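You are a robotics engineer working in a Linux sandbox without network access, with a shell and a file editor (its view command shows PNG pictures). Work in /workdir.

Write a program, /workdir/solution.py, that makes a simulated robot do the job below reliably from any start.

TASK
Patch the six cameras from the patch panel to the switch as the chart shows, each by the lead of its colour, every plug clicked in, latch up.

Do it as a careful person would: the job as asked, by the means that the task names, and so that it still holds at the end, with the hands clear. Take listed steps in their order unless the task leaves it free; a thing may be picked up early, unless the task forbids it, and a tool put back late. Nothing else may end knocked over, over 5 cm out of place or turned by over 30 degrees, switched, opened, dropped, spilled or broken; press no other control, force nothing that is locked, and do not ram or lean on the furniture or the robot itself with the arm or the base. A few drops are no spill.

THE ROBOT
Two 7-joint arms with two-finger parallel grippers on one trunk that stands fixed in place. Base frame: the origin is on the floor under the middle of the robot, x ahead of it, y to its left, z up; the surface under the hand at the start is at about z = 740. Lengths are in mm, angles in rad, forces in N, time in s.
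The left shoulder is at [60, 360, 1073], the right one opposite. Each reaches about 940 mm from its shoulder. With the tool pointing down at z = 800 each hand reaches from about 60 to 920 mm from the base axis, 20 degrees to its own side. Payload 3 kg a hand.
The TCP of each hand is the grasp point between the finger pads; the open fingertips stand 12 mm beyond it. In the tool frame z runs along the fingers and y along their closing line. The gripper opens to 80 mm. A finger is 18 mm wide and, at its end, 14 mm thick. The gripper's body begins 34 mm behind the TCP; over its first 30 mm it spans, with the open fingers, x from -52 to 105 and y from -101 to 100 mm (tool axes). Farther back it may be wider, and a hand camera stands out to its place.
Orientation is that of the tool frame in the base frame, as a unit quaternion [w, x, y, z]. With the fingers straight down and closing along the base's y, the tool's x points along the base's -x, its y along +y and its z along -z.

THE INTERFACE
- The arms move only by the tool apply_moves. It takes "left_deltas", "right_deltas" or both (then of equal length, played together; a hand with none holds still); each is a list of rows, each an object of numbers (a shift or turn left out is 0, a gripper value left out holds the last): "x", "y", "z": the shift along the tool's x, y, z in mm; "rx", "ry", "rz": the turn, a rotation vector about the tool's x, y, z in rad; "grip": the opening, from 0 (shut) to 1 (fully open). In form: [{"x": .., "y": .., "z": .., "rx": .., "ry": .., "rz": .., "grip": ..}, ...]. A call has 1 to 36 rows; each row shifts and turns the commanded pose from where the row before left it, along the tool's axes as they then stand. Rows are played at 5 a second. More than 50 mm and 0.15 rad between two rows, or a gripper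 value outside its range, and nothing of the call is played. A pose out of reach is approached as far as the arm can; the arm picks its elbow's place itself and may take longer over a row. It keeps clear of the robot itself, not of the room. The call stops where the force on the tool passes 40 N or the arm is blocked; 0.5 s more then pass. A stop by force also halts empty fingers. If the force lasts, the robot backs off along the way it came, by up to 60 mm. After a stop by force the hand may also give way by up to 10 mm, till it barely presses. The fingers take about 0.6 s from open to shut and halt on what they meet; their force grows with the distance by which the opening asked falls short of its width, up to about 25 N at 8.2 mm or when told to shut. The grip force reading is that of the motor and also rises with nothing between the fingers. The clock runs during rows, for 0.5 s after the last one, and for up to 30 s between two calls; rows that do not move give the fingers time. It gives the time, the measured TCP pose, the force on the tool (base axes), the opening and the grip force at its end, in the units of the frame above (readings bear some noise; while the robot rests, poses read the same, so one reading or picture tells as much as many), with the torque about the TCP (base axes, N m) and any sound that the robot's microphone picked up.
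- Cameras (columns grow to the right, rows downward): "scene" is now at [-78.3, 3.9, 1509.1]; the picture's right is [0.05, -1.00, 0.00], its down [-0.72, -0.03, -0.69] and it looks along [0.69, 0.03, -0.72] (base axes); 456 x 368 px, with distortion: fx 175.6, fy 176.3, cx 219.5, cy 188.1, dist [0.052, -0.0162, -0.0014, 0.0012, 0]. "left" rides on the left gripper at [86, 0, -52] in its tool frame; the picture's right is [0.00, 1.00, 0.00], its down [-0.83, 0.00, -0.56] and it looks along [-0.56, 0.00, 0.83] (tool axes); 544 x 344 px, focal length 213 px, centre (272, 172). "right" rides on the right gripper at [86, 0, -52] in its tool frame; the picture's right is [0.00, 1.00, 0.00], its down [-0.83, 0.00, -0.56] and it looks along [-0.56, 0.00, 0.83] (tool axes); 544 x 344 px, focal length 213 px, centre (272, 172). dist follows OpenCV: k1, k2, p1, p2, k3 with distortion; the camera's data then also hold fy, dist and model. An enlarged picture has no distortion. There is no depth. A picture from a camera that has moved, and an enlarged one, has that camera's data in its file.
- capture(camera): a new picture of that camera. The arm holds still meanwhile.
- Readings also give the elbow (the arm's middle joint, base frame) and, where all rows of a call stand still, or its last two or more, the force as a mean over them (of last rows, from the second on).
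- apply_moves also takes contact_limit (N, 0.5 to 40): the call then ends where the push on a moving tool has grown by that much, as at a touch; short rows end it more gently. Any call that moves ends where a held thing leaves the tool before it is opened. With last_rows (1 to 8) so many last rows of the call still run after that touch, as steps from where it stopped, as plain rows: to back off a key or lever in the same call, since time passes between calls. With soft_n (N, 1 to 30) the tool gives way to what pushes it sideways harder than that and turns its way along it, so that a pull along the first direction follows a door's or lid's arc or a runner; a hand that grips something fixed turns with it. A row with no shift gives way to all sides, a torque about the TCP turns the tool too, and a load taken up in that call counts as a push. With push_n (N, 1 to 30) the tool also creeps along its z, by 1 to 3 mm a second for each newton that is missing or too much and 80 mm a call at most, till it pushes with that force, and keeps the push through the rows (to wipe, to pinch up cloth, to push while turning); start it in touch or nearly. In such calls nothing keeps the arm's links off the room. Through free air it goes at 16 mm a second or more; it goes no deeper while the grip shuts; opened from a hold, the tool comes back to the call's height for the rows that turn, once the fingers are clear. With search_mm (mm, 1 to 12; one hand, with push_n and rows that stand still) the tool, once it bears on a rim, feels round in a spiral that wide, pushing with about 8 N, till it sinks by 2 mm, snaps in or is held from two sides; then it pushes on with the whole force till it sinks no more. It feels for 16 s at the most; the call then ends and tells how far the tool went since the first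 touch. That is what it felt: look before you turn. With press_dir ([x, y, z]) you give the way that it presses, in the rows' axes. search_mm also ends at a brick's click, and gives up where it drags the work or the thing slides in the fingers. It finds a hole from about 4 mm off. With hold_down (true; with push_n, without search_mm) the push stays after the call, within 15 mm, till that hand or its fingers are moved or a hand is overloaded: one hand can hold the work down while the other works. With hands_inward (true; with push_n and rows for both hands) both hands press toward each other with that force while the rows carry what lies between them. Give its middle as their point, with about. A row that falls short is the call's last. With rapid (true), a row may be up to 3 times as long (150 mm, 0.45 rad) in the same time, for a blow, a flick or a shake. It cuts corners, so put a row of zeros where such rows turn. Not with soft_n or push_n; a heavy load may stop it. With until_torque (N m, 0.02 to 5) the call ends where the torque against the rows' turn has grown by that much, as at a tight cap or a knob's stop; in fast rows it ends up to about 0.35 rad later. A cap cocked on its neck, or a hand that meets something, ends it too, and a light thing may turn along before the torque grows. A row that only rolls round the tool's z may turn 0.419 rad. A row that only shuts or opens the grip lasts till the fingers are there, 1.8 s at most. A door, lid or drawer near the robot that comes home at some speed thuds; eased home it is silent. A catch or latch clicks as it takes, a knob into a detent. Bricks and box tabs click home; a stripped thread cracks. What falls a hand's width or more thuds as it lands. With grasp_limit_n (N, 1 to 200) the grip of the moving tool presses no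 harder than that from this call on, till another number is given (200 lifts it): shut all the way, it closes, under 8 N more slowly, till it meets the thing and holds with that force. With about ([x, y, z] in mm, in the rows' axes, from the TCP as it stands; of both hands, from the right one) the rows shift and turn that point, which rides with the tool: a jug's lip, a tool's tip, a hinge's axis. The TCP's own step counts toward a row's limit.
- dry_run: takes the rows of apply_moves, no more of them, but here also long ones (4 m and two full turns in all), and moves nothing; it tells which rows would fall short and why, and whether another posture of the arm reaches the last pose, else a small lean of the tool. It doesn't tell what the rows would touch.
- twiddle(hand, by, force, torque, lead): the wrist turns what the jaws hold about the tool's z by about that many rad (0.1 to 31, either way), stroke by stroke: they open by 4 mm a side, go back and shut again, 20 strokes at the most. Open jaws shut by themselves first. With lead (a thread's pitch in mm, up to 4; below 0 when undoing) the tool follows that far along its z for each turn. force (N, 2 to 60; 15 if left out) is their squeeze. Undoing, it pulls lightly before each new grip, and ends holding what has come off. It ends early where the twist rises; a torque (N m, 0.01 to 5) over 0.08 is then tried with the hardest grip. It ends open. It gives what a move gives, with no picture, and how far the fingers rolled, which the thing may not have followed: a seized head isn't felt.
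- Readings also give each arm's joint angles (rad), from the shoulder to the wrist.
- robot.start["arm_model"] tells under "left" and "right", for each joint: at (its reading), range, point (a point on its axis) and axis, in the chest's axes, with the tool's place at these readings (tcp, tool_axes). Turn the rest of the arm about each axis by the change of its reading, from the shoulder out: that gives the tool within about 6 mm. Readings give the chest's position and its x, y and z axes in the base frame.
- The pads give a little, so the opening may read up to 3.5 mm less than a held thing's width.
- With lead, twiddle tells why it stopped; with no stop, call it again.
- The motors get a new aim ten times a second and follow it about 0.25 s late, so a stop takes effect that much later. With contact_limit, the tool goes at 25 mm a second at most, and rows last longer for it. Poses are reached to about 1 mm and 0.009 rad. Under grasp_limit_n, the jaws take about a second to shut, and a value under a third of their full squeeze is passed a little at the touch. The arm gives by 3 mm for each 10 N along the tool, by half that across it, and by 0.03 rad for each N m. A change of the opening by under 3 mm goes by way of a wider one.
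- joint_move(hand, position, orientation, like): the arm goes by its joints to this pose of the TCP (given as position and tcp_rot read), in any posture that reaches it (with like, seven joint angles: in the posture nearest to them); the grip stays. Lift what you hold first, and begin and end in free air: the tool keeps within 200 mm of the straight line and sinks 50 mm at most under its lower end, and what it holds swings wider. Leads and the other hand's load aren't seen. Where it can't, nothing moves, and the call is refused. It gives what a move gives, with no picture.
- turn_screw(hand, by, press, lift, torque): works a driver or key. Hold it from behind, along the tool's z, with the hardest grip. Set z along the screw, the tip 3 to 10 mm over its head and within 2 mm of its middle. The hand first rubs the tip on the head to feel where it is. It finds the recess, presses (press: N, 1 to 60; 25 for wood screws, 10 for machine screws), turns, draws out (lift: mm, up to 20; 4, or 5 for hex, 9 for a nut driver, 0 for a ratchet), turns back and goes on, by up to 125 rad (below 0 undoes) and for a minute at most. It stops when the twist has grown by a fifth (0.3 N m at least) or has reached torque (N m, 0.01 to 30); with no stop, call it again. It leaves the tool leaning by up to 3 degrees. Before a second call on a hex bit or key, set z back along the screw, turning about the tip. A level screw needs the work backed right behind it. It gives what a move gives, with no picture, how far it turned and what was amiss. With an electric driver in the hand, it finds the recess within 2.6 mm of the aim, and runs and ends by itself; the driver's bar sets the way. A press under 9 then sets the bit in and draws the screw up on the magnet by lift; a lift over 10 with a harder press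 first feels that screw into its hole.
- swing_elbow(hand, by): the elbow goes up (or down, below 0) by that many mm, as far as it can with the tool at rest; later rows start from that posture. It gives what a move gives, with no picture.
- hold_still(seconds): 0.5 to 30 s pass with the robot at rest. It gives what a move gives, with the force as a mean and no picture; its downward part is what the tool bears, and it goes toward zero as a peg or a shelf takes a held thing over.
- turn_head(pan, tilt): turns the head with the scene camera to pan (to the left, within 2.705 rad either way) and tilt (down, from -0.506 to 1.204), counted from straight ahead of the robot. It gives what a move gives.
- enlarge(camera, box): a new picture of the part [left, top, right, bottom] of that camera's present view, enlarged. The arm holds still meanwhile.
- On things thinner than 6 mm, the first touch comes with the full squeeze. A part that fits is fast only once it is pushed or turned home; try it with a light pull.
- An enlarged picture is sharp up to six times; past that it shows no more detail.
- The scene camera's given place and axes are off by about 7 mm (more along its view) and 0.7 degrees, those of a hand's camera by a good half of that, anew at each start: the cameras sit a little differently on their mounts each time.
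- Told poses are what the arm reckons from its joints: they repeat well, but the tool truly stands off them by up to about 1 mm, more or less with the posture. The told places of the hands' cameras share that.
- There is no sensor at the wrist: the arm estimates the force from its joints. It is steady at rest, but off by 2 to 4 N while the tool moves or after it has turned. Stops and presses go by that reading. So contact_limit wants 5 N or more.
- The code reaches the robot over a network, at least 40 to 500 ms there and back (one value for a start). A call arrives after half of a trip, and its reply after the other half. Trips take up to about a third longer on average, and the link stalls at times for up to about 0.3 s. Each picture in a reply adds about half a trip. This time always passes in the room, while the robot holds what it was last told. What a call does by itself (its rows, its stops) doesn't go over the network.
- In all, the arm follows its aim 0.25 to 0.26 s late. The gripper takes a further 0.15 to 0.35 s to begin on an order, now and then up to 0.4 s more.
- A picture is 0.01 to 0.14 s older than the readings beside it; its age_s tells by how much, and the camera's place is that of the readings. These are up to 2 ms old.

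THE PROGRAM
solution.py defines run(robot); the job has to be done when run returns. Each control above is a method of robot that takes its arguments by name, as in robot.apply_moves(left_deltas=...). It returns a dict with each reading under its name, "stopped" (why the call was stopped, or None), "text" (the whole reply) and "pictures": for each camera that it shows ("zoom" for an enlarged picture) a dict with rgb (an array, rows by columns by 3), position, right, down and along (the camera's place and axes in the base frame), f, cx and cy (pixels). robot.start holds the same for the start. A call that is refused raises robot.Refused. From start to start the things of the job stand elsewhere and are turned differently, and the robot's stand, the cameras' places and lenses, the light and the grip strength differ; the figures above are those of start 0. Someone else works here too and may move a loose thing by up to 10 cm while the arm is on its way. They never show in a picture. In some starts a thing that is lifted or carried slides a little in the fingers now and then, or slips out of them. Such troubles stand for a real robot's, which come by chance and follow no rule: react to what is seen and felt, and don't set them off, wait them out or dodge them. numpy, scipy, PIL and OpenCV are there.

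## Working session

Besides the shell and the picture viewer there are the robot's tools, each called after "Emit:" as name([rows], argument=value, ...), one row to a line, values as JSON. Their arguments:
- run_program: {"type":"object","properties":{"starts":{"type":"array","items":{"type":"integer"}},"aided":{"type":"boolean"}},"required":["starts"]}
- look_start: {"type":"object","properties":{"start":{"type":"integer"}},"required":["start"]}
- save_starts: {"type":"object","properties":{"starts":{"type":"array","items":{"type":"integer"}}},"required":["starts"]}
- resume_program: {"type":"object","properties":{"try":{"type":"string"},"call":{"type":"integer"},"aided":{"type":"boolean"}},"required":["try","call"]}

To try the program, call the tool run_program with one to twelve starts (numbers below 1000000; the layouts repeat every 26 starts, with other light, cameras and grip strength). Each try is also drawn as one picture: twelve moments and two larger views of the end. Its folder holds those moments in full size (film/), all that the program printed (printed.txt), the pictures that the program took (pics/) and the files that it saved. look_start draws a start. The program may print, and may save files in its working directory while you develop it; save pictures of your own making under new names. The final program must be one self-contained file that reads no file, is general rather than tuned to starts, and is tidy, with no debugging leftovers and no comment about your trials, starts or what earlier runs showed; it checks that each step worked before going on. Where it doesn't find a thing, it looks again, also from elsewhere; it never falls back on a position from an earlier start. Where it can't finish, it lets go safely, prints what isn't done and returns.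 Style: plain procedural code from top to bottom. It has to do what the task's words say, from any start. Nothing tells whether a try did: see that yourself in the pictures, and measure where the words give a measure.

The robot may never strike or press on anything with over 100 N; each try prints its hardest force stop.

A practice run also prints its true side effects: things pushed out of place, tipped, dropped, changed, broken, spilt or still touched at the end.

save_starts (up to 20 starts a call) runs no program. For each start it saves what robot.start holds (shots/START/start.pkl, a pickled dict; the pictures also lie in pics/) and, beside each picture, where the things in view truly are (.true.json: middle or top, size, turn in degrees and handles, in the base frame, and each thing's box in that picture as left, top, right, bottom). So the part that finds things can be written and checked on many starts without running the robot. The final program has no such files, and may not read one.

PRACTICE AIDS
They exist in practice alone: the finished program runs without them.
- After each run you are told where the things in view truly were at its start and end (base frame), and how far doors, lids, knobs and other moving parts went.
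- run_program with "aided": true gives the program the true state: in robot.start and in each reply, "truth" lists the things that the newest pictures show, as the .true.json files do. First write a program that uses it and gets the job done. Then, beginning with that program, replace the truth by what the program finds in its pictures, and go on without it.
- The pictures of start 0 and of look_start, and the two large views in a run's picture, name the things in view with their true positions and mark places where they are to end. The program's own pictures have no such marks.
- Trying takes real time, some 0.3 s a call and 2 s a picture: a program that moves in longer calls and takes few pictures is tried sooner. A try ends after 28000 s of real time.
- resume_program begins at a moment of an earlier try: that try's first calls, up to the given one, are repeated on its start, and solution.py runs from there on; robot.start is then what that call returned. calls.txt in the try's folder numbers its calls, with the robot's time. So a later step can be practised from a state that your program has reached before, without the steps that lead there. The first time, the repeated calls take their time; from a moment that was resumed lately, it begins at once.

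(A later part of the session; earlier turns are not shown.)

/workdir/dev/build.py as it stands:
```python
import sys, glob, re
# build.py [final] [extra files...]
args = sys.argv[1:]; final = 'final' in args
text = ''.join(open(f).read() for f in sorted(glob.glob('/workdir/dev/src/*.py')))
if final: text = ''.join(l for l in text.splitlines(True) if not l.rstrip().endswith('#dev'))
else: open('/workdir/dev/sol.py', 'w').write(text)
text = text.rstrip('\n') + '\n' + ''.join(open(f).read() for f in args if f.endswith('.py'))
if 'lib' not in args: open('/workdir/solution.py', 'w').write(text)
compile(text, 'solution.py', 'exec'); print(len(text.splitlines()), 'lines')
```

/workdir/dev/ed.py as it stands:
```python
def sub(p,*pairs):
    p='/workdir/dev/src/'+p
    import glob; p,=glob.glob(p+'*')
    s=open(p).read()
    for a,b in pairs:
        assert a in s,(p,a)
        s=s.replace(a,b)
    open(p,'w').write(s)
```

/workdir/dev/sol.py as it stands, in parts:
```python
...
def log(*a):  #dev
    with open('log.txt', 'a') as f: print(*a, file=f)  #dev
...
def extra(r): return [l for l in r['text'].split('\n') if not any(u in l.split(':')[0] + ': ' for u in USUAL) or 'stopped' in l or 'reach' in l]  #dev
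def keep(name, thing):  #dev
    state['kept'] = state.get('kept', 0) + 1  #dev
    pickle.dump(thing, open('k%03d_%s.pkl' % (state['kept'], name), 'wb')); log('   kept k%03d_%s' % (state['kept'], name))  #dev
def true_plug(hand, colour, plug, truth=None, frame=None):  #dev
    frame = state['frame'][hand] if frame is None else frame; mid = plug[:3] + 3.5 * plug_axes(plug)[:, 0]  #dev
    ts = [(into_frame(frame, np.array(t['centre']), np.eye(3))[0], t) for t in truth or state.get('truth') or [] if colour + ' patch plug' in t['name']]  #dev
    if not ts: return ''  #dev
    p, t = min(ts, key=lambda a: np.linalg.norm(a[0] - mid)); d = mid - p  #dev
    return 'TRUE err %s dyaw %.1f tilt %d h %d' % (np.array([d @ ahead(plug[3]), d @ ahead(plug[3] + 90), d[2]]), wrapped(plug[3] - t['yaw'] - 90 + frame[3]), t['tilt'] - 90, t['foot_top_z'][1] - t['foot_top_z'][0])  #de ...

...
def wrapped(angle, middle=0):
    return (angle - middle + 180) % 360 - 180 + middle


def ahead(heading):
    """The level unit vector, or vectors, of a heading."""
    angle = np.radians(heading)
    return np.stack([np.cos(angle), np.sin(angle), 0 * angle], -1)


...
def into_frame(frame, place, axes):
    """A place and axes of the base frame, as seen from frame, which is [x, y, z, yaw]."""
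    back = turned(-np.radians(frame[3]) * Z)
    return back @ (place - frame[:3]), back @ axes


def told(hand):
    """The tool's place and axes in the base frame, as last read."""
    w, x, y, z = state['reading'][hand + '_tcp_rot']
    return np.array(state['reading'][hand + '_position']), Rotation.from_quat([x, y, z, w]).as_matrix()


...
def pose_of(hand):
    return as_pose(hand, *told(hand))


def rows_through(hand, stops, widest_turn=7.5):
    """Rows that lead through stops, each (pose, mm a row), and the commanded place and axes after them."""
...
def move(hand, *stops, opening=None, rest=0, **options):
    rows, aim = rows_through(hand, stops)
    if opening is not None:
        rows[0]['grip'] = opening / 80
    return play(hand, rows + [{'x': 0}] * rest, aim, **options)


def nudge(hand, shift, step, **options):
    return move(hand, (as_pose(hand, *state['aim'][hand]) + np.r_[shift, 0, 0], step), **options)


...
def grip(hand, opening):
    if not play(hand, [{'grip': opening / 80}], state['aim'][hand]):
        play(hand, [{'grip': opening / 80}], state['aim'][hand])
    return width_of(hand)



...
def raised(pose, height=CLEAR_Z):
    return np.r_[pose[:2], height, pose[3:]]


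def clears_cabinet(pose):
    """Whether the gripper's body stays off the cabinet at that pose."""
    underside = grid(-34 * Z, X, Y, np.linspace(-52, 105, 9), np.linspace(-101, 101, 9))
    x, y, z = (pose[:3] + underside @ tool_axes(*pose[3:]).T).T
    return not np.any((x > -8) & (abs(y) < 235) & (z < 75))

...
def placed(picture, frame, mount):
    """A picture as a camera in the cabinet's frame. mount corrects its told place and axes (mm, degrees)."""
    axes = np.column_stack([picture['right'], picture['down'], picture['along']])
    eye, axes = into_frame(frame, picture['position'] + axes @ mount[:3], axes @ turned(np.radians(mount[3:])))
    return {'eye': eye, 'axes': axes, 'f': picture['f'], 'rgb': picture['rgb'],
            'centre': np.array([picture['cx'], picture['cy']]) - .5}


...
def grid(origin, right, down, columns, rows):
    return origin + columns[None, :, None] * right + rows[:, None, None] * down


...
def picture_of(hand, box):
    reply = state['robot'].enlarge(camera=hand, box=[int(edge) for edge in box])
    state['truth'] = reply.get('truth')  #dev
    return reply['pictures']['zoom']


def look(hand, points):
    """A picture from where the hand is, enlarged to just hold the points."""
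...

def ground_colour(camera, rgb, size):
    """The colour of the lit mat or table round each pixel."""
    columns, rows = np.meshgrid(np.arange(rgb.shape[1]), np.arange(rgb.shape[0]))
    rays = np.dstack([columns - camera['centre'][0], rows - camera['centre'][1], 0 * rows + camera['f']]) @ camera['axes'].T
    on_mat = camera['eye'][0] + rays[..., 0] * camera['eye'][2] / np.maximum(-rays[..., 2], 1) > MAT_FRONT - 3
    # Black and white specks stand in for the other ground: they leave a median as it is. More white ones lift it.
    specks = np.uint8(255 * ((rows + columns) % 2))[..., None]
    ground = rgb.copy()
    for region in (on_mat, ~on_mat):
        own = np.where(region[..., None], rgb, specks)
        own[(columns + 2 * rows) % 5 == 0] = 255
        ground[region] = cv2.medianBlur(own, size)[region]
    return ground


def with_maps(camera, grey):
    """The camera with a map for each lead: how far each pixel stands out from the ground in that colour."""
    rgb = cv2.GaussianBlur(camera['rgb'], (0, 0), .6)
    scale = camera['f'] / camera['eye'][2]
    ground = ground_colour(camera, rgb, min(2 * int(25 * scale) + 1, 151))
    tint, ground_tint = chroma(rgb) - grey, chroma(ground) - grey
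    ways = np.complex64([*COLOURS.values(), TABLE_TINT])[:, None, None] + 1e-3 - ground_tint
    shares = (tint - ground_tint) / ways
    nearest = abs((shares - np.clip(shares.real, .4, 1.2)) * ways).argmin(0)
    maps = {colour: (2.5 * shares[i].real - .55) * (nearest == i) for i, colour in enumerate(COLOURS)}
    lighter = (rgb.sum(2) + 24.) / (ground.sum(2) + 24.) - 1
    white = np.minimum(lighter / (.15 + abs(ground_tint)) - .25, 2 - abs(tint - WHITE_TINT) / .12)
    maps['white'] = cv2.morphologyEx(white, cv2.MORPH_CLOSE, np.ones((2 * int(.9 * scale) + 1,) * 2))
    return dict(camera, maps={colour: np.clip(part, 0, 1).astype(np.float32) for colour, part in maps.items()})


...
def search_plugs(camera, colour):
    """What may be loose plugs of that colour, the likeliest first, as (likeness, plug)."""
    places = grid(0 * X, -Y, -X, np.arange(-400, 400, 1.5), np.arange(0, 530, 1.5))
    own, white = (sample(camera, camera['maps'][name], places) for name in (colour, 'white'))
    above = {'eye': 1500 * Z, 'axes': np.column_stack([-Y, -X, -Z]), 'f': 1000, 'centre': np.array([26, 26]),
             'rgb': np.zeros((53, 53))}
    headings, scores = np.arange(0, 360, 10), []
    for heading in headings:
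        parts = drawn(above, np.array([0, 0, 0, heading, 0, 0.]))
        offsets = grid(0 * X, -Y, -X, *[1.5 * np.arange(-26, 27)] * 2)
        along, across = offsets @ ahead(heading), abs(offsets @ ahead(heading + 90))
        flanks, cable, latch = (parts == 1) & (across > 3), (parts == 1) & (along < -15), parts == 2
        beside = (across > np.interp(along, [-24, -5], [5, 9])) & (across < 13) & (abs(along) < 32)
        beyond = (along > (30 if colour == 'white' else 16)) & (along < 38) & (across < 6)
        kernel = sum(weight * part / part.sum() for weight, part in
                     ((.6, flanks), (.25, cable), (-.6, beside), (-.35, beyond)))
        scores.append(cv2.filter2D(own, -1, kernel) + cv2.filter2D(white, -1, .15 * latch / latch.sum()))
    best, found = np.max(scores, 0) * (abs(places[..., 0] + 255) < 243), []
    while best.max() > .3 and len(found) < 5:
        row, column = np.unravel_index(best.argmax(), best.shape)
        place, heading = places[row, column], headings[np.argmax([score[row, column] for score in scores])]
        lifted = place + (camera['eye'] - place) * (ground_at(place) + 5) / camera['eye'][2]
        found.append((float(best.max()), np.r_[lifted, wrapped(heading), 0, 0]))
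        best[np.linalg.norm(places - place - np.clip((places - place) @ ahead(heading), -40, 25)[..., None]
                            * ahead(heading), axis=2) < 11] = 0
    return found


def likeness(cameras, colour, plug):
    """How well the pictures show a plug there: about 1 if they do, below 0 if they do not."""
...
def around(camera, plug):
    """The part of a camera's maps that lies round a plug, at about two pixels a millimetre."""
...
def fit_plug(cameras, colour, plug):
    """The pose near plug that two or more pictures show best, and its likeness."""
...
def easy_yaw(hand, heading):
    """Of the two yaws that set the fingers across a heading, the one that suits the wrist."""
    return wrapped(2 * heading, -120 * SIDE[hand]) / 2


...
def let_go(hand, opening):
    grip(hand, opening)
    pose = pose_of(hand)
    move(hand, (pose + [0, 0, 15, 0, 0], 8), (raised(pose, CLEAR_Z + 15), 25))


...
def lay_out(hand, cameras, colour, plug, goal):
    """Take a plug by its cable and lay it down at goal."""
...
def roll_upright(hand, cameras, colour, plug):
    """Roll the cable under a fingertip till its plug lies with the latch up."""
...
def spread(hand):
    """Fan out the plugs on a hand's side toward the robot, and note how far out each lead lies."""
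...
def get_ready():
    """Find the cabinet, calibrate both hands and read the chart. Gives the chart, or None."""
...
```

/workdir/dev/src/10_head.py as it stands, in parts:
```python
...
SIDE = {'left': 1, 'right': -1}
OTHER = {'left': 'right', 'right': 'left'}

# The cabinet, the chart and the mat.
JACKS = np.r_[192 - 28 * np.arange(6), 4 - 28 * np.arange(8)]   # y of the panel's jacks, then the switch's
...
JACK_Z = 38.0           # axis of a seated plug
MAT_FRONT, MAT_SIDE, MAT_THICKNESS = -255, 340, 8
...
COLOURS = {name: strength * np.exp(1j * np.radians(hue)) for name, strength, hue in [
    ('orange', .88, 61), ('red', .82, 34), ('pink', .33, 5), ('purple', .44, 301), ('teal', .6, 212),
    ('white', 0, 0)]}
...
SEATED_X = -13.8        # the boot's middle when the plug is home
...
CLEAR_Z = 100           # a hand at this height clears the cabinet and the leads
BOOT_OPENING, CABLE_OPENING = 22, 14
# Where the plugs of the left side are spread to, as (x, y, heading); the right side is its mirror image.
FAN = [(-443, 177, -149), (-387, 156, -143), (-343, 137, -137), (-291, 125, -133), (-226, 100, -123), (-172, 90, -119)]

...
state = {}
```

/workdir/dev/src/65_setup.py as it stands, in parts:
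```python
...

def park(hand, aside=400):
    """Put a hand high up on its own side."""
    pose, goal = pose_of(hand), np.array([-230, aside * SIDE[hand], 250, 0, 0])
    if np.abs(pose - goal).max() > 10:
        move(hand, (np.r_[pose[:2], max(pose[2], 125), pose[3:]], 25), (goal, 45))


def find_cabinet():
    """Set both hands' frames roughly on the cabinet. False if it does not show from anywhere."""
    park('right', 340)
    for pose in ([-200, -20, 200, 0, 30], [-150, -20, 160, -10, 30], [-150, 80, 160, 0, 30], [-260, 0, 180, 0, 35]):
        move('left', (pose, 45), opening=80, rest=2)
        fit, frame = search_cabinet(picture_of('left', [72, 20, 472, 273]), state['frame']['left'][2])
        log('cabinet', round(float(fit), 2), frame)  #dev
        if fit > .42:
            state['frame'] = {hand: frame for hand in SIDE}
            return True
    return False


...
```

```bash
cd /workdir/dev; python3 - <<'E'
from ed import sub
sub('10',("OTHER = {'left': 'right', 'right': 'left'}\n","OTHER = {'left': 'right', 'right': 'left'}\nSHOULDER = np.array([60, 360, 1073])   # the left one, in the base frame\n"),
("(-226, 100, -123), (-172, 90, -119)","(-208, 93, -118), (-158, 83, -114)"))
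sub('20',('''def clears_cabinet''','''def from_shoulder(hand, place):
    """The level way from a hand's shoulder to a place."""
    shoulder, _ = into_frame(state['frame'][hand], SHOULDER * [1, SIDE[hand], 1], np.eye(3))
    return (place[:3] - shoulder) * [1, 1, 0]


def cramped(hand, place):
    return np.linalg.norm(from_shoulder(hand, place)) < 380


def rise(hand):
    """Lift a hand clear of everything, and away from its shoulder where the elbow could not fold further."""
    pose = pose_of(hand)
    if pose[2] < CLEAR_Z - 5:
        way = from_shoulder(hand, pose)
        outward = np.r_[way * max(350 / np.linalg.norm(way) - 1, 0), 0, 0]
        move(hand, (raised(pose, max(pose[2], 35)), 15), (raised(pose) + outward, 25))


def park(hand, aside=400):
    """Put a hand high up on its own side, and unwind its arm if that has become twisted."""
    goal, joints = np.array([-200, aside * SIDE[hand], 250, 0, 0]), hand + '_joint angles'
    if np.abs(pose_of(hand) - goal).max() < 10:
        return
    rise(hand)
    _, (place, axes) = rows_through(hand, [(goal, 45)])
    if not move(hand, (goal, 45)) or np.abs(state['reading'][joints])[[0, 2, 4]].max() > 1.1:
        try:
            state['reading'] = state['robot'].joint_move(
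                hand=hand, position=place.tolist(), like=list(state['robot'].start[joints]),
                orientation=np.roll(Rotation.from_matrix(axes).as_quat(), 1).tolist())
            log('  unwound', hand, state['reading']['t'], state['reading'][joints], extra(state['reading']))  #dev
        except state['robot'].Refused:
            log('  UNWIND REFUSED')  #dev
            return
        state['aim'][hand] = told(hand)


def travel(hand, pose, **options):
    """Go to a pose in the air, over the cabinet and the leads, with the other hand out of the way."""
    park(OTHER[hand])
    rise(hand)
    if move(hand, (pose, 45), **options):
        return True
    park(hand)
    return move(hand, (pose, 45), **options)


def clears_cabinet'''))
s=open('src/65_setup.py').read(); a=s.index('def park'); b=s.index('def find_cabinet'); open('src/65_setup.py','w').write(s[:a]+s[b:])
sub('60',('''def ground_colour(camera, rgb, size):
    """The colour of the lit mat or table round each pixel."""
    columns, rows = np.meshgrid(np.arange(rgb.shape[1]), np.arange(rgb.shape[0]))
    rays = np.dstack([columns - camera['centre'][0], rows - camera['centre'][1], 0 * rows + camera['f']]) @ camera['axes'].T
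    on_mat = camera['eye'][0] + rays[..., 0] * camera['eye'][2] / np.maximum(-rays[..., 2], 1) > MAT_FRONT - 3
''','''def ground_x(camera):
    """The x at which each pixel's line of sight meets the mat's level."""
    rows, columns = np.indices(camera['rgb'].shape[:2])
    rays = (np.dstack([columns, rows, 0 * rows]) + np.r_[-camera['centre'], camera['f']]) @ camera['axes'].T
    return camera['eye'][0] + rays[..., 0] * camera['eye'][2] / np.maximum(-rays[..., 2], 1)


def ground_colour(rgb, on_mat, size):
    """The colour of the lit mat or table round each pixel."""
    rows, columns = np.indices(on_mat.shape)
'''),
("ground_colour(camera, rgb, min(","ground_colour(rgb, far > MAT_FRONT - 3, min("),
("def with_maps(camera, grey):","def with_maps(camera, grey, up_to_x=-4):"),
("    scale = camera['f'] / camera['eye'][2]\n","    scale, far = camera['f'] / camera['eye'][2], ground_x(camera)\n"),
("np.clip(part, 0, 1).astype(np.float32) for","np.float32(np.clip(part, 0, far < up_to_x)) for"),
("(abs(places[..., 0] + 255) < 243)","(places[..., 0] > -498)"),
)
E
cat > src/70_looking.py <<'E'


# ---------------------------------------------------------------- looking for plugs

def survey(hand, x=-250, y=0):
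    """A wide picture of the leads on and near a hand's side of the table."""
    travel(hand, [x, y * SIDE[hand], 300, -90 * SIDE[hand], -22], rest=2)
    camera = placed(picture_of(hand, [100, 0, 444, 217]), state['frame'][hand], state['mount'][hand])
    keep('survey', (camera, state['grey'][hand], state['frame'][hand], state['truth']))  #dev
    state['overview'] = with_maps(camera, state['grey'][hand])
    return state['overview']


def in_a_jack(plug):
    """Whether what seems a loose plug is rather one that has been seated."""
    return any(plug[0] > -60 and abs(plug[1] - JACKS[jack]) < 14 and (plug[2] > 25 or abs(wrapped(plug[3])) > 140)
               for jack in state['seated'])


def loose_plugs(colour, count, mistakes):
    """Where count plugs of a lead seem to lie, apart from the places that were mistaken for one."""
    own, found = state['owner'][colour], []
    for hand, viewpoint in itertools.product((own, OTHER[own]), [(-250, 0), (-190, 150)]):
        sightings = sorted(found + search_plugs(survey(hand, *viewpoint), colour), key=lambda seen: -seen[0])
        found = []
        for score, plug in sightings:
            others = mistakes + [kept for _, kept in found]
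            if not in_a_jack(plug) and all(np.linalg.norm(plug[:2] - other[:2]) > 12 for other in others):
                found.append((score, plug))
        log('  seen', colour, *['%.2f %s' % (a, p[[0, 1, 3]].astype(int)) for a, p in found[:4]])  #dev
        if sum(score > .48 for score, _ in found) >= count:
            break
    return [plug for _, plug in found[:count]]


def stereo(hand, place, yaw, pitch=0, **options):
    """Two close pictures of a place, taken side by side."""
    cameras = []
    for aside in (-35, 35):
        travel(hand, np.r_[(place + aside * ahead(yaw + 90))[:2], 125, yaw, pitch], rest=2)
        corners = grid(place, ahead(yaw), ahead(yaw + 90), np.array([-70, 70]), np.array([-60, 60]))
        cameras.append(with_maps(look(hand, corners), state['grey'][hand], **options))
    return cameras


def inspect(hand, colour, guess, yaw, pitch=0):
    """Look closely at what seemed a plug. Gives its pose, or None, and the two cameras."""
    cameras = stereo(hand, guess[:3] - 15 * ahead(guess[3]), yaw, pitch)
    keep('inspect_' + colour, ([{k: v for k, v in c.items() if k != 'maps'} for c in cameras], state['grey'][hand], state['frame'][hand], state['truth'], guess))  #dev
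    plug, fit = best_plug(cameras, colour, guess)
    log('  inspected', colour, plug, 'fit %.2f' % fit, 'guess', guess[[0, 1, 3]], true_plug(hand, colour, plug))  #dev
    return (plug if fit > .25 and not in_a_jack(plug) else None), cameras


def best_plug(cameras, colour, guess):
    """The plug near a guess, whichever way round it lies, and its likeness."""
    seen = [plug for _, plug in search_plugs(cameras[1], colour) if np.linalg.norm(plug[:2] - guess[:2]) < 25]
    starts = [guess, guess + [0, 0, 0, 180, 0, 0]] + seen[:1]
    plug, fit = max((fit_plug(cameras, colour, start) for start in starts), key=lambda found: found[1])
    plug[3] = wrapped(plug[3], guess[3])
    return plug, fit


def seat_of(jack):
    return np.array([SEATED_X, JACKS[jack], JACK_Z, 0, 0, 0])


def hand_for(jack):
    return min(SIDE, key=lambda hand: np.linalg.norm(from_shoulder(hand, seat_of(jack))))


def plug_in_jack(colour, jack):
    """The plug of that colour that sticks in a jack, however far, or None."""
    cameras = stereo(hand_for(jack), seat_of(jack)[:3] - 30 * X, 0, 12, up_to_x=np.inf)
    near = [around(camera, seat_of(jack)) for camera in cameras]
    plugs = [seat_of(jack) + np.r_[shift, 0, 0, 0] for shift in itertools.product(range(-14, 3), (-1, 0, 1), (-1, 1))]
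    plug = max(plugs, key=lambda plug: likeness(near, colour, plug))
    log('  in jack', colour, jack, (plug - seat_of(jack))[:3], '%.2f' % likeness(near, colour, plug)); keep('jack_%s_%d' % (colour, jack), ([{k: v for k, v in c.items() if k != 'maps'} for c in cameras], state['grey'][hand_for(jack)]))  #dev
    return plug if likeness(near, colour, plug) > .2 else None
E
python3 - <<'E'
from ed import sub
sub('75',('''    over = pose + [0, 0, 45, 0, 0]
    return (travel(hand, raised(pose), opening=opening)
            and move(hand, (over, 25), (pose + [0, 0, 8, 0, 0], 13), (pose + [0, 0, 2, 0, 0], 3.1), (pose, 1.1)))
''','''    return (travel(hand, raised(pose), opening=opening)
            and move(hand, (raised(pose, max(pose[2] + 22, 62 if pose[0] > -100 else 0)), 20))
            and move(hand, (pose + [0, 0, 4, 0, 0], 5), (pose, 1.4), contact_limit=12))
'''),
('''    grip(hand, opening)
    pose = pose_of(hand)
    move(hand, (pose + [0, 0, 15, 0, 0], 8), (raised(pose, CLEAR_Z + 15), 25))
''','''    """Open the fingers and rise. Once over the neighbours they open wide, so that no lead stays caught in them."""
    grip(hand, opening)
    nudge(hand, 15 * Z, 5, contact_limit=12)
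    grip(hand, 70)
    rise(hand)
'''),
('''contact_limit=15)
    move(hand, (pose_of(hand) + [3, 0, 20, 0, 0], 10), (raised(pose_of(hand)), 25))
''','''contact_limit=10)
    nudge(hand, [3, 0, 20], 10)
    rise(hand)
'''),
("min(place[0], -25)","min(place[0], -48 if state['seated'] else -25)"),
('''        height = pose[2] + (50 if state['seated'] else 12)
''','''        height, guard = (pose[2] + 45, {'contact_limit': 10}) if state['seated'] else (pose[2] + 12, {})
'''),
("(raised(way[-1], ground + 14.5), 3))\n    let_go(hand, CABLE_OPENING)","(raised(way[-1], ground + 14.5), 3), **guard)\n    let_go(hand, 26)"),
('''        nudge(hand, stroke, 1, push_n=5)
    let_go(hand, 0)''','''        nudge(hand, stroke, 1, push_n=5)
    rise(hand)'''),
('''        plug, cameras = inspect(hand, colour, guess, easy_yaw(hand, guess[3]))
        if plug is not None:
            lay_out(hand, cameras, colour, plug, np.array([x, y * side, 0, heading * side]))
''','''        goal = np.array([x, y * side, 0, heading * side])
        worker = OTHER[hand] if cramped(hand, goal) else hand
        plug, cameras = inspect(worker, colour, guess, easy_yaw(worker, guess[3]))
        if plug is not None:
            lay_out(worker, cameras, colour, plug, goal)
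'''))
sub('80',('''def seat_of(jack):
    return np.array([SEATED_X, JACKS[jack], JACK_Z, 0, 0, 0])


''',''))
E
cat > e4.py <<'E'

def run(robot):
    state.update(robot=robot, reading=robot.start, grey={}, mount={}, seated=set(),
                 frame={hand: np.array([760., 0, 748, 0]) for hand in SIDE},
                 owner=dict.fromkeys(COLOURS, 'left'), lies_at=dict.fromkeys(COLOURS, 0))
    state['aim'] = {hand: told(hand) for hand in SIDE}
    get_ready()
    n = int(os.getcwd().split('start')[-1])
    del FAN[4:]
    FAN[3] = (-200, 90, -115)
    hand = 'right' if n == 9 else 'left'
    spread(hand)
    c = survey(hand)
    a, b = ('orange', 'teal') if n == 9 else ('white', 'purple')
    todo = [(a, p) for _, p in search_plugs(c, a)[:2]] + [(b, max([p for _, p in search_plugs(c, b)[:2]], key=lambda p: p[0]))]
    for colour, guess in todo:
        h = OTHER[hand] if cramped(hand, guess) else hand
        for k in range(4):
            log('ROLL', colour, k)
            yaw = easy_yaw(h, guess[3])
            if k in (1, 2) and h == hand: inspect(h, colour, guess, yaw + 180 * SIDE[h])
            plug, cameras = inspect(h, colour, guess, yaw)
            if plug is None: plug = guess.copy()
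            guess = np.r_[plug[:4], 0, 0]
            if k == 3: break
            plug[5] = [90, 90, -180][k] * (1 if n % 2 else -1)
            roll_upright(h, cameras, colour, plug)
E
python3 build.py e4.py
```

```text
1024 lines
```

Emit:
run_program(starts=[1,2,9], aided=true)

```text
start 1: the program ran to its end; ended at 354 s after 206 calls; force stops 0; side effects: none; picture: runs/015_start1/film.png
truly, at the start (base frame, mm): orange patch lead middle [597.0, -110.0, 751.0]; first orange patch plug middle [577.0, 32.0, 753.0], turned -1.0 degrees; second orange patch plug middle [619.0, 32.0, 753.0], turned -1.0 degrees; purple patch lead middle [531.0, 278.0, 751.0]; first purple patch plug middle [508.0, 136.0, 753.0], turned 179.0 degrees; second purple patch plug middle [550.0, 136.0, 753.0], turned 179.0 degrees; red patch lead middle [667.0, -110.0, 751.0]; first red patch plug middle [647.0, 31.0, 753.0], turned -1.0 degrees; second red patch plug middle [689.0, 31.0, 753.0], turned -1.0 degrees; white patch lead middle [601.0, 277.0, 751.0]; first white patch plug middle [578.0, 136.0, 753.0], turned 179.0 degrees; second white patch plug middle [620.0, 135.0, 753.0], turned 179.0 degrees; pink patch lead middle [671.0, 276.0, 751.0]; first pink patch plug middle [648.0, 135.0, 753.0], turned 179.0 degrees; second pink patch plug middle [690.0, 134.0, 753.0], turned 179.0 degrees; teal patch lead middle [527.0, -109.0, 751.0]
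truly, at the end (base frame, mm): orange patch lead middle [597.0, -110.0, 751.0]; first orange patch plug middle [577.0, 32.0, 753.0], turned 0.0 degrees; second orange patch plug middle [619.0, 32.0, 753.0], turned -1.0 degrees; purple patch lead middle [452.0, 324.0, 747.0]; first purple patch plug middle [322.0, 258.0, 745.0], turned 123.0 degrees; second purple patch plug middle [351.0, 230.0, 745.0], turned 122.0 degrees; red patch lead middle [667.0, -110.0, 751.0]; first red patch plug middle [647.0, 31.0, 753.0], turned -1.0 degrees; second red patch plug middle [689.0, 31.0, 753.0], turned -1.0 degrees; white patch lead middle [549.0, 307.0, 751.0]; first white patch plug middle [411.0, 216.0, 745.0], turned 128.0 degrees; second white patch plug middle [543.0, 164.0, 753.0], turned 153.0 degrees; pink patch lead middle [671.0, 276.0, 751.0]; first pink patch plug middle [648.0, 135.0, 753.0], turned 179.0 degrees; second pink patch plug middle [690.0, 134.0, 753.0], turned 179.0 degrees; teal patch lead middle [527.0, -109.0, 751.0]

start 2: the program ran to its end; ended at 443 s after 212 calls; force stops 0; side effects: none; picture: runs/015_start2/film.png
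truly, at the start (base frame, mm): orange patch lead middle [605.0, -177.0, 751.0]; first orange patch plug middle [579.0, -36.0, 753.0], turned 2.0 degrees; second orange patch plug middle [621.0, -35.0, 753.0], turned 2.0 degrees; purple patch lead middle [521.0, 207.0, 751.0]; first purple patch plug middle [505.0, 64.0, 753.0], turned -178.0 degrees; second purple patch plug middle [547.0, 66.0, 753.0], turned -178.0 degrees; red patch lead middle [675.0, -174.0, 751.0]; first red patch plug middle [649.0, -34.0, 753.0], turned 2.0 degrees; second red patch plug middle [691.0, -32.0, 753.0], turned 2.0 degrees; white patch lead middle [591.0, 209.0, 751.0]; first white patch plug middle [575.0, 67.0, 753.0], turned -178.0 degrees; second white patch plug middle [617.0, 69.0, 753.0], turned -178.0 degrees; pink patch lead middle [661.0, 212.0, 751.0]; first pink patch plug middle [645.0, 70.0, 753.0], turned -178.0 degrees; second pink patch plug middle [687.0, 71.0, 753.0], turned -178.0 degrees; teal patch lead middle [535.0, -180.0, 751.0]
truly, at the end (base frame, mm): orange patch lead middle [605.0, -177.0, 751.0]; first orange patch plug middle [579.0, -36.0, 753.0], turned 2.0 degrees; second orange patch plug middle [621.0, -35.0, 753.0], turned 2.0 degrees; purple patch lead middle [444.0, 251.0, 747.0]; first purple patch plug middle [315.0, 177.0, 745.0], turned 125.0 degrees; second purple patch plug middle [350.0, 154.0, 745.0], turned 124.0 degrees; red patch lead middle [675.0, -174.0, 751.0]; first red patch plug middle [649.0, -34.0, 753.0], turned 2.0 degrees; second red patch plug middle [691.0, -32.0, 753.0], turned 2.0 degrees; white patch lead middle [538.0, 236.0, 751.0]; first white patch plug middle [408.0, 133.0, 745.0], turned 136.0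 degrees; second white patch plug middle [545.0, 93.0, 753.0], turned 164.0 degrees; pink patch lead middle [661.0, 212.0, 751.0]; first pink patch plug middle [645.0, 70.0, 753.0], turned -178.0 degrees; second pink patch plug middle [687.0, 71.0, 753.0], turned -178.0 degrees; teal patch lead middle [535.0, -180.0, 751.0]

start 9: the program ran to its end; ended at 382 s after 207 calls; force stops 0; side effects: none; picture: runs/015_start9/film.png
truly, at the start (base frame, mm): orange patch lead middle [592.0, -329.0, 751.0]; first orange patch plug middle [573.0, -187.0, 753.0], turned -1.0 degrees; second orange patch plug middle [615.0, -188.0, 753.0], turned -1.0 degrees; purple patch lead middle [527.0, 58.0, 751.0]; first purple patch plug middle [504.0, -83.0, 753.0], turned 179.0 degrees; second purple patch plug middle [546.0, -83.0, 753.0], turned 179.0 degrees; red patch lead middle [662.0, -330.0, 751.0]; first red patch plug middle [643.0, -188.0, 753.0], turned -1.0 degrees; second red patch plug middle [685.0, -189.0, 753.0], turned -1.0 degrees; white patch lead middle [597.0, 57.0, 751.0]; first white patch plug middle [574.0, -84.0, 753.0], turned 179.0 degrees; second white patch plug middle [616.0, -84.0, 753.0], turned 179.0 degrees; pink patch lead middle [667.0, 56.0, 751.0]; first pink patch plug middle [644.0, -85.0, 753.0], turned 179.0 degrees; second pink patch plug middle [686.0, -85.0, 753.0], turned 179.0 degrees; teal patch lead middle [522.0, -328.0, 751.0]
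truly, at the end (base frame, mm): orange patch lead middle [542.0, -356.0, 750.0]; first orange patch plug middle [421.0, -247.0, 745.0], turned 35.0 degrees; second orange patch plug middle [545.0, -213.0, 753.0], turned 16.0 degrees; purple patch lead middle [527.0, 58.0, 751.0]; first purple patch plug middle [504.0, -83.0, 753.0], turned 179.0 degrees; second purple patch plug middle [546.0, -83.0, 753.0], turned 179.0 degrees; red patch lead middle [662.0, -330.0, 751.0]; first red patch plug middle [643.0, -188.0, 753.0], turned -1.0 degrees; second red patch plug middle [685.0, -189.0, 753.0], turned -1.0 degrees; white patch lead middle [597.0, 57.0, 751.0]; first white patch plug middle [574.0, -84.0, 753.0], turned 179.0 degrees; second white patch plug middle [616.0, -84.0, 753.0], turned 179.0 degrees; pink patch lead middle [667.0, 56.0, 751.0]; first pink patch plug middle [644.0, -85.0, 753.0], turned 179.0 degrees; second pink patch plug middle [686.0, -85.0, 753.0], turned 179.0 degrees; teal patch lead middle [444.0, -376.0, 747.0]
```

```bash
cd /workdir/dev; wc -l src/*; cat src/10_head.py src/15_dev.py src/20_motion.py
```

```text
   62 src/10_head.py
   15 src/15_dev.py
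  164 src/20_motion.py
   51 src/30_camera.py
   62 src/40_cabinet.py
   53 src/50_chart.py
  186 src/60_leads.py
   60 src/65_setup.py
   79 src/70_looking.py
   98 src/75_laying.py
  132 src/80_plugging.py
   35 src/90_job.py
  997 total
"""Patch six cameras from the panel to the switch as the chart shows.

The hands find the cabinet and read the chart. They spread the leads toward the robot, so that no plug
stays where the finished loops will hang. Then each plug is taken by its boot and felt into its jack.

Lengths are in mm, angles in degrees. Places are in the cabinet's frame: its origin is on the mat under
the middle of the cabinet's face, with x into the cabinet, y to the left and z up. A hand's pose is
[x, y, z, yaw, pitch]; at yaw and pitch 0 the fingers point down with the camera behind them, and
a positive pitch points them forward.
"""
import itertools

import cv2
import numpy as np
from scipy.optimize import least_squares, linear_sum_assignment
from scipy.spatial.transform import Rotation

SIDE = {'left': 1, 'right': -1}
OTHER = {'left': 'right', 'right': 'left'}
SHOULDER = np.array([60, 360, 1073])   # the left one, in the base frame

# The cabinet, the chart and the mat.
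JACKS = np.r_[192 - 28 * np.arange(6), 4 - 28 * np.arange(8)]   # y of the panel's jacks, then the switch's
PANEL_JACKS = 6
RIM_Z = 39.3            # middle of a jack's white rim
JACK_Z = 38.0           # axis of a seated plug
MAT_FRONT, MAT_SIDE, MAT_THICKNESS = -255, 340, 8
CHART_FOOT = np.array([93, 0, RIM_Z])
CHART_UP = np.array([1, 0, 1]) / np.sqrt(2)
CHART_HALVES, CHART_ROWS = (0, 207), (118.5, 87, 55.5)   # right ends of the rows; their way up the chart

# Strength and hue of each lead's colour against grey, in the plane of chroma().
COLOURS = {name: strength * np.exp(1j * np.radians(hue)) for name, strength, hue in [
    ('orange', .88, 61), ('red', .82, 34), ('pink', .33, 5), ('purple', .44, 301), ('teal', .6, 212),
    ('white', 0, 0)]}
TABLE_TINT, WHITE_TINT = -.18 - .28j, -.02 + .04j

# A plug, about the middle of its boot, with x toward the tip and z toward the latch. Each part is coloured (1),
# the white latch (2) or the gap before the tip (3), and is given by cross-sections (x, half width, bottom, top).
PLUG_PARTS = [(label, np.array([(x, y, z) for x, half, *heights in sections for y in (-half, half) for z in heights]))
              for label, sections in [
                  (3, [(29, 5, -2, 2), (43, 6, -2, 2)]),
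                  (1, [(-32, 2.5, -1.5, 1.5), (-19, 2.5, -1.5, 1.5)]),
                  (1, [(-19, 3.5, -2.7, 2.7), (-7, 5.2, -3.8, 3.8)]),
                  (1, [(-7, 5.2, -3.8, 3.8), (-4, 6.4, -4.7, 4.7), (6, 6.4, -4.7, 4.7)]),
                  (1, [(6, 3.8, -2, 2), (11.5, 3.8, -2, 2)]),
                  (2, [(5, 1.6, 6.7, 7.5), (14.5, 1.6, 5.2, 6)]),
                  (2, [(14.5, 3, 5.2, 6), (25.3, 3, 3.4, 4.3)])]]
TIP = 26                # from the boot's middle to the tip
SEATED_X = -13.8        # the boot's middle when the plug is home

CABLE = 5               # thickness of a lead
LEG = 239               # from a folded lead's bend to its boots

CLEAR_Z = 100           # a hand at this height clears the cabinet and the leads
BOOT_OPENING, CABLE_OPENING = 22, 14
# Where the plugs of the left side are spread to, as (x, y, heading); the right side is its mirror image.
FAN = [(-443, 177, -149), (-387, 156, -143), (-343, 137, -137), (-291, 125, -133), (-208, 93, -118), (-158, 83, -114)]

X, Y, Z = np.eye(3)
state = {}

import os, pickle, time, json  #dev
np.set_printoptions(precision=1, suppress=True, linewidth=220)  #dev
def log(*a):  #dev
    with open('log.txt', 'a') as f: print(*a, file=f)  #dev
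USUAL = ('position', 'tcp_rot', 'wrist_force', 'torque', 'width', 'gripper_force', 'joint', 'elbow', 'chest', 'head', 'mean force', 't: ', 'stops so far')  #dev
def extra(r): return [l for l in r['text'].split('\n') if not any(u in l.split(':')[0] + ': ' for u in USUAL) or 'stopped' in l or 'reach' in l]  #dev
def keep(name, thing):  #dev
    state['kept'] = state.get('kept', 0) + 1  #dev
    pickle.dump(thing, open('k%03d_%s.pkl' % (state['kept'], name), 'wb')); log('   kept k%03d_%s' % (state['kept'], name))  #dev
def true_plug(hand, colour, plug, truth=None, frame=None):  #dev
    frame = state['frame'][hand] if frame is None else frame; mid = plug[:3] + 3.5 * plug_axes(plug)[:, 0]  #dev
    ts = [(into_frame(frame, np.array(t['centre']), np.eye(3))[0], t) for t in truth or state.get('truth') or [] if colour + ' patch plug' in t['name']]  #dev
    if not ts: return ''  #dev
    p, t = min(ts, key=lambda a: np.linalg.norm(a[0] - mid)); d = mid - p  #dev
    return 'TRUE err %s dyaw %.1f tilt %d h %d' % (np.array([d @ ahead(plug[3]), d @ ahead(plug[3] + 90), d[2]]), wrapped(plug[3] - t['yaw'] - 90 + frame[3]), t['tilt'] - 90, t['foot_top_z'][1] - t['foot_top_z'][0])  #dev

# ---------------------------------------------------------------- moving

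def turned(rotation_vector):
    return Rotation.from_rotvec(rotation_vector).as_matrix()


def turn_between(axes, other_axes):
    return Rotation.from_matrix(axes.T @ other_axes).as_rotvec()


def wrapped(angle, middle=0):
    return (angle - middle + 180) % 360 - 180 + middle


def ahead(heading):
    """The level unit vector, or vectors, of a heading."""
    angle = np.radians(heading)
    return np.stack([np.cos(angle), np.sin(angle), 0 * angle], -1)


def tool_axes(yaw, pitch):
    return Rotation.from_euler('ZY', [yaw, 180 - pitch], degrees=True).as_matrix()


def into_frame(frame, place, axes):
    """A place and axes of the base frame, as seen from frame, which is [x, y, z, yaw]."""
    back = turned(-np.radians(frame[3]) * Z)
    return back @ (place - frame[:3]), back @ axes


def told(hand):
    """The tool's place and axes in the base frame, as last read."""
    w, x, y, z = state['reading'][hand + '_tcp_rot']
    return np.array(state['reading'][hand + '_position']), Rotation.from_quat([x, y, z, w]).as_matrix()


def as_pose(hand, place, axes):
    place, axes = into_frame(state['frame'][hand], place, axes)
    yaw, pitch = np.degrees(np.arctan2([-axes[0, 1], -axes[2, 0]], [axes[1, 1], -axes[2, 2]]))
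    return np.r_[place, wrapped(yaw, -45 * SIDE[hand]), pitch]


def pose_of(hand):
    return as_pose(hand, *told(hand))


def rows_through(hand, stops, widest_turn=7.5):
    """Rows that lead through stops, each (pose, mm a row), and the commanded place and axes after them."""
    frame = state['frame'][hand]
    to_base = turned(np.radians(frame[3]) * Z)
    place, axes = state['aim'][hand]
    last, rows = as_pose(hand, place, axes), []
    for pose, step in stops:
        way = np.asarray(pose) - last
        count = int(max(np.linalg.norm(way[:3]) / step, np.hypot(*way[3:]) / widest_turn)) + 1
        for goal in np.linspace(last, pose, count + 1)[1:]:
            shift = np.round(axes.T @ (frame[:3] + to_base @ goal[:3] - place), 1)
            turn = np.round(turn_between(axes, to_base @ tool_axes(*goal[3:])), 3)
            place, axes = place + axes @ shift, axes @ turned(turn)
            rows.append(dict(zip(('x', 'y', 'z', 'rx', 'ry', 'rz'), np.r_[shift, turn].tolist())))
        last = last + way
    return rows, (place, axes)


def play(hand, rows, aim, **options):
    """Play rows that end at aim and keep track of the commanded pose. True if the hand got there."""
    for first in range(0, len(rows), 36):
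        reply = state['robot'].apply_moves(**{hand + '_deltas': rows[first:first + 36]}, **options)
        state['reading'] = reply
        if reply['stopped']:
            break
    place, axes = told(hand)
    arrived = not reply['stopped'] and np.linalg.norm(place - aim[0]) < 6
    share = .4 if arrived else 1
    state['aim'][hand] = aim[0] + share * (place - aim[0]), aim[1] @ turned(share * turn_between(aim[1], axes))
    log('    %s t %.1f' % (hand, reply['t']), 'aim', as_pose(hand, *aim), 'err', pose_of(hand) - as_pose(hand, *aim), 'F', reply[hand + '_wrist_force'], 'w', reply[hand + '_width'], 'el', np.round(reply[hand + '_elbow']), 'q', np.array(reply[hand + '_joint angles']), extra(reply) or '')  #dev
    return arrived


def move(hand, *stops, opening=None, rest=0, **options):
    rows, aim = rows_through(hand, stops)
    if opening is not None:
        rows[0]['grip'] = opening / 80
    return play(hand, rows + [{'x': 0}] * rest, aim, **options)


def nudge(hand, shift, step, **options):
    return move(hand, (as_pose(hand, *state['aim'][hand]) + np.r_[shift, 0, 0], step), **options)


def width_of(hand):
    return state['reading'][hand + '_width']


def grip(hand, opening):
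    if not play(hand, [{'grip': opening / 80}], state['aim'][hand]):
        play(hand, [{'grip': opening / 80}], state['aim'][hand])
    return width_of(hand)



def in_reach(hand, *poses):
    rows, _ = rows_through(hand, [(pose, 150) for pose in poses], widest_turn=40)
    return 'fall short' not in state['robot'].dry_run(**{hand + '_deltas': rows})['text']


def raised(pose, height=CLEAR_Z):
    return np.r_[pose[:2], height, pose[3:]]


def from_shoulder(hand, place):
    """The level way from a hand's shoulder to a place."""
    shoulder, _ = into_frame(state['frame'][hand], SHOULDER * [1, SIDE[hand], 1], np.eye(3))
    return (place[:3] - shoulder) * [1, 1, 0]


def cramped(hand, place):
    return np.linalg.norm(from_shoulder(hand, place)) < 380


def rise(hand):
    """Lift a hand clear of everything, and away from its shoulder where the elbow could not fold further."""
    pose = pose_of(hand)
    if pose[2] < CLEAR_Z - 5:
        way = from_shoulder(hand, pose)
        outward = np.r_[way * max(350 / np.linalg.norm(way) - 1, 0), 0, 0]
        move(hand, (raised(pose, max(pose[2], 35)), 15), (raised(pose) + outward, 25))


def park(hand, aside=400):
    """Put a hand high up on its own side, and unwind its arm if that has become twisted."""
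    goal, joints = np.array([-200, aside * SIDE[hand], 250, 0, 0]), hand + '_joint angles'
    if np.abs(pose_of(hand) - goal).max() < 10:
        return
    rise(hand)
    _, (place, axes) = rows_through(hand, [(goal, 45)])
    if not move(hand, (goal, 45)) or np.abs(state['reading'][joints])[[0, 2, 4]].max() > 1.1:
        try:
            state['reading'] = state['robot'].joint_move(
                hand=hand, position=place.tolist(), like=list(state['robot'].start[joints]),
                orientation=np.roll(Rotation.from_matrix(axes).as_quat(), 1).tolist())
            log('  unwound', hand, state['reading']['t'], state['reading'][joints], extra(state['reading']))  #dev
        except state['robot'].Refused:
            log('  UNWIND REFUSED')  #dev
            return
        state['aim'][hand] = told(hand)


def travel(hand, pose, **options):
    """Go to a pose in the air, over the cabinet and the leads, with the other hand out of the way."""
    park(OTHER[hand])
    rise(hand)
    if move(hand, (pose, 45), **options):
        return True
    park(hand)
    return move(hand, (pose, 45), **options)


def clears_cabinet(pose):
    """Whether the gripper's body stays off the cabinet at that pose."""
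    underside = grid(-34 * Z, X, Y, np.linspace(-52, 105, 9), np.linspace(-101, 101, 9))
    x, y, z = (pose[:3] + underside @ tool_axes(*pose[3:]).T).T
    return not np.any((x > -8) & (abs(y) < 235) & (z < 75))
```

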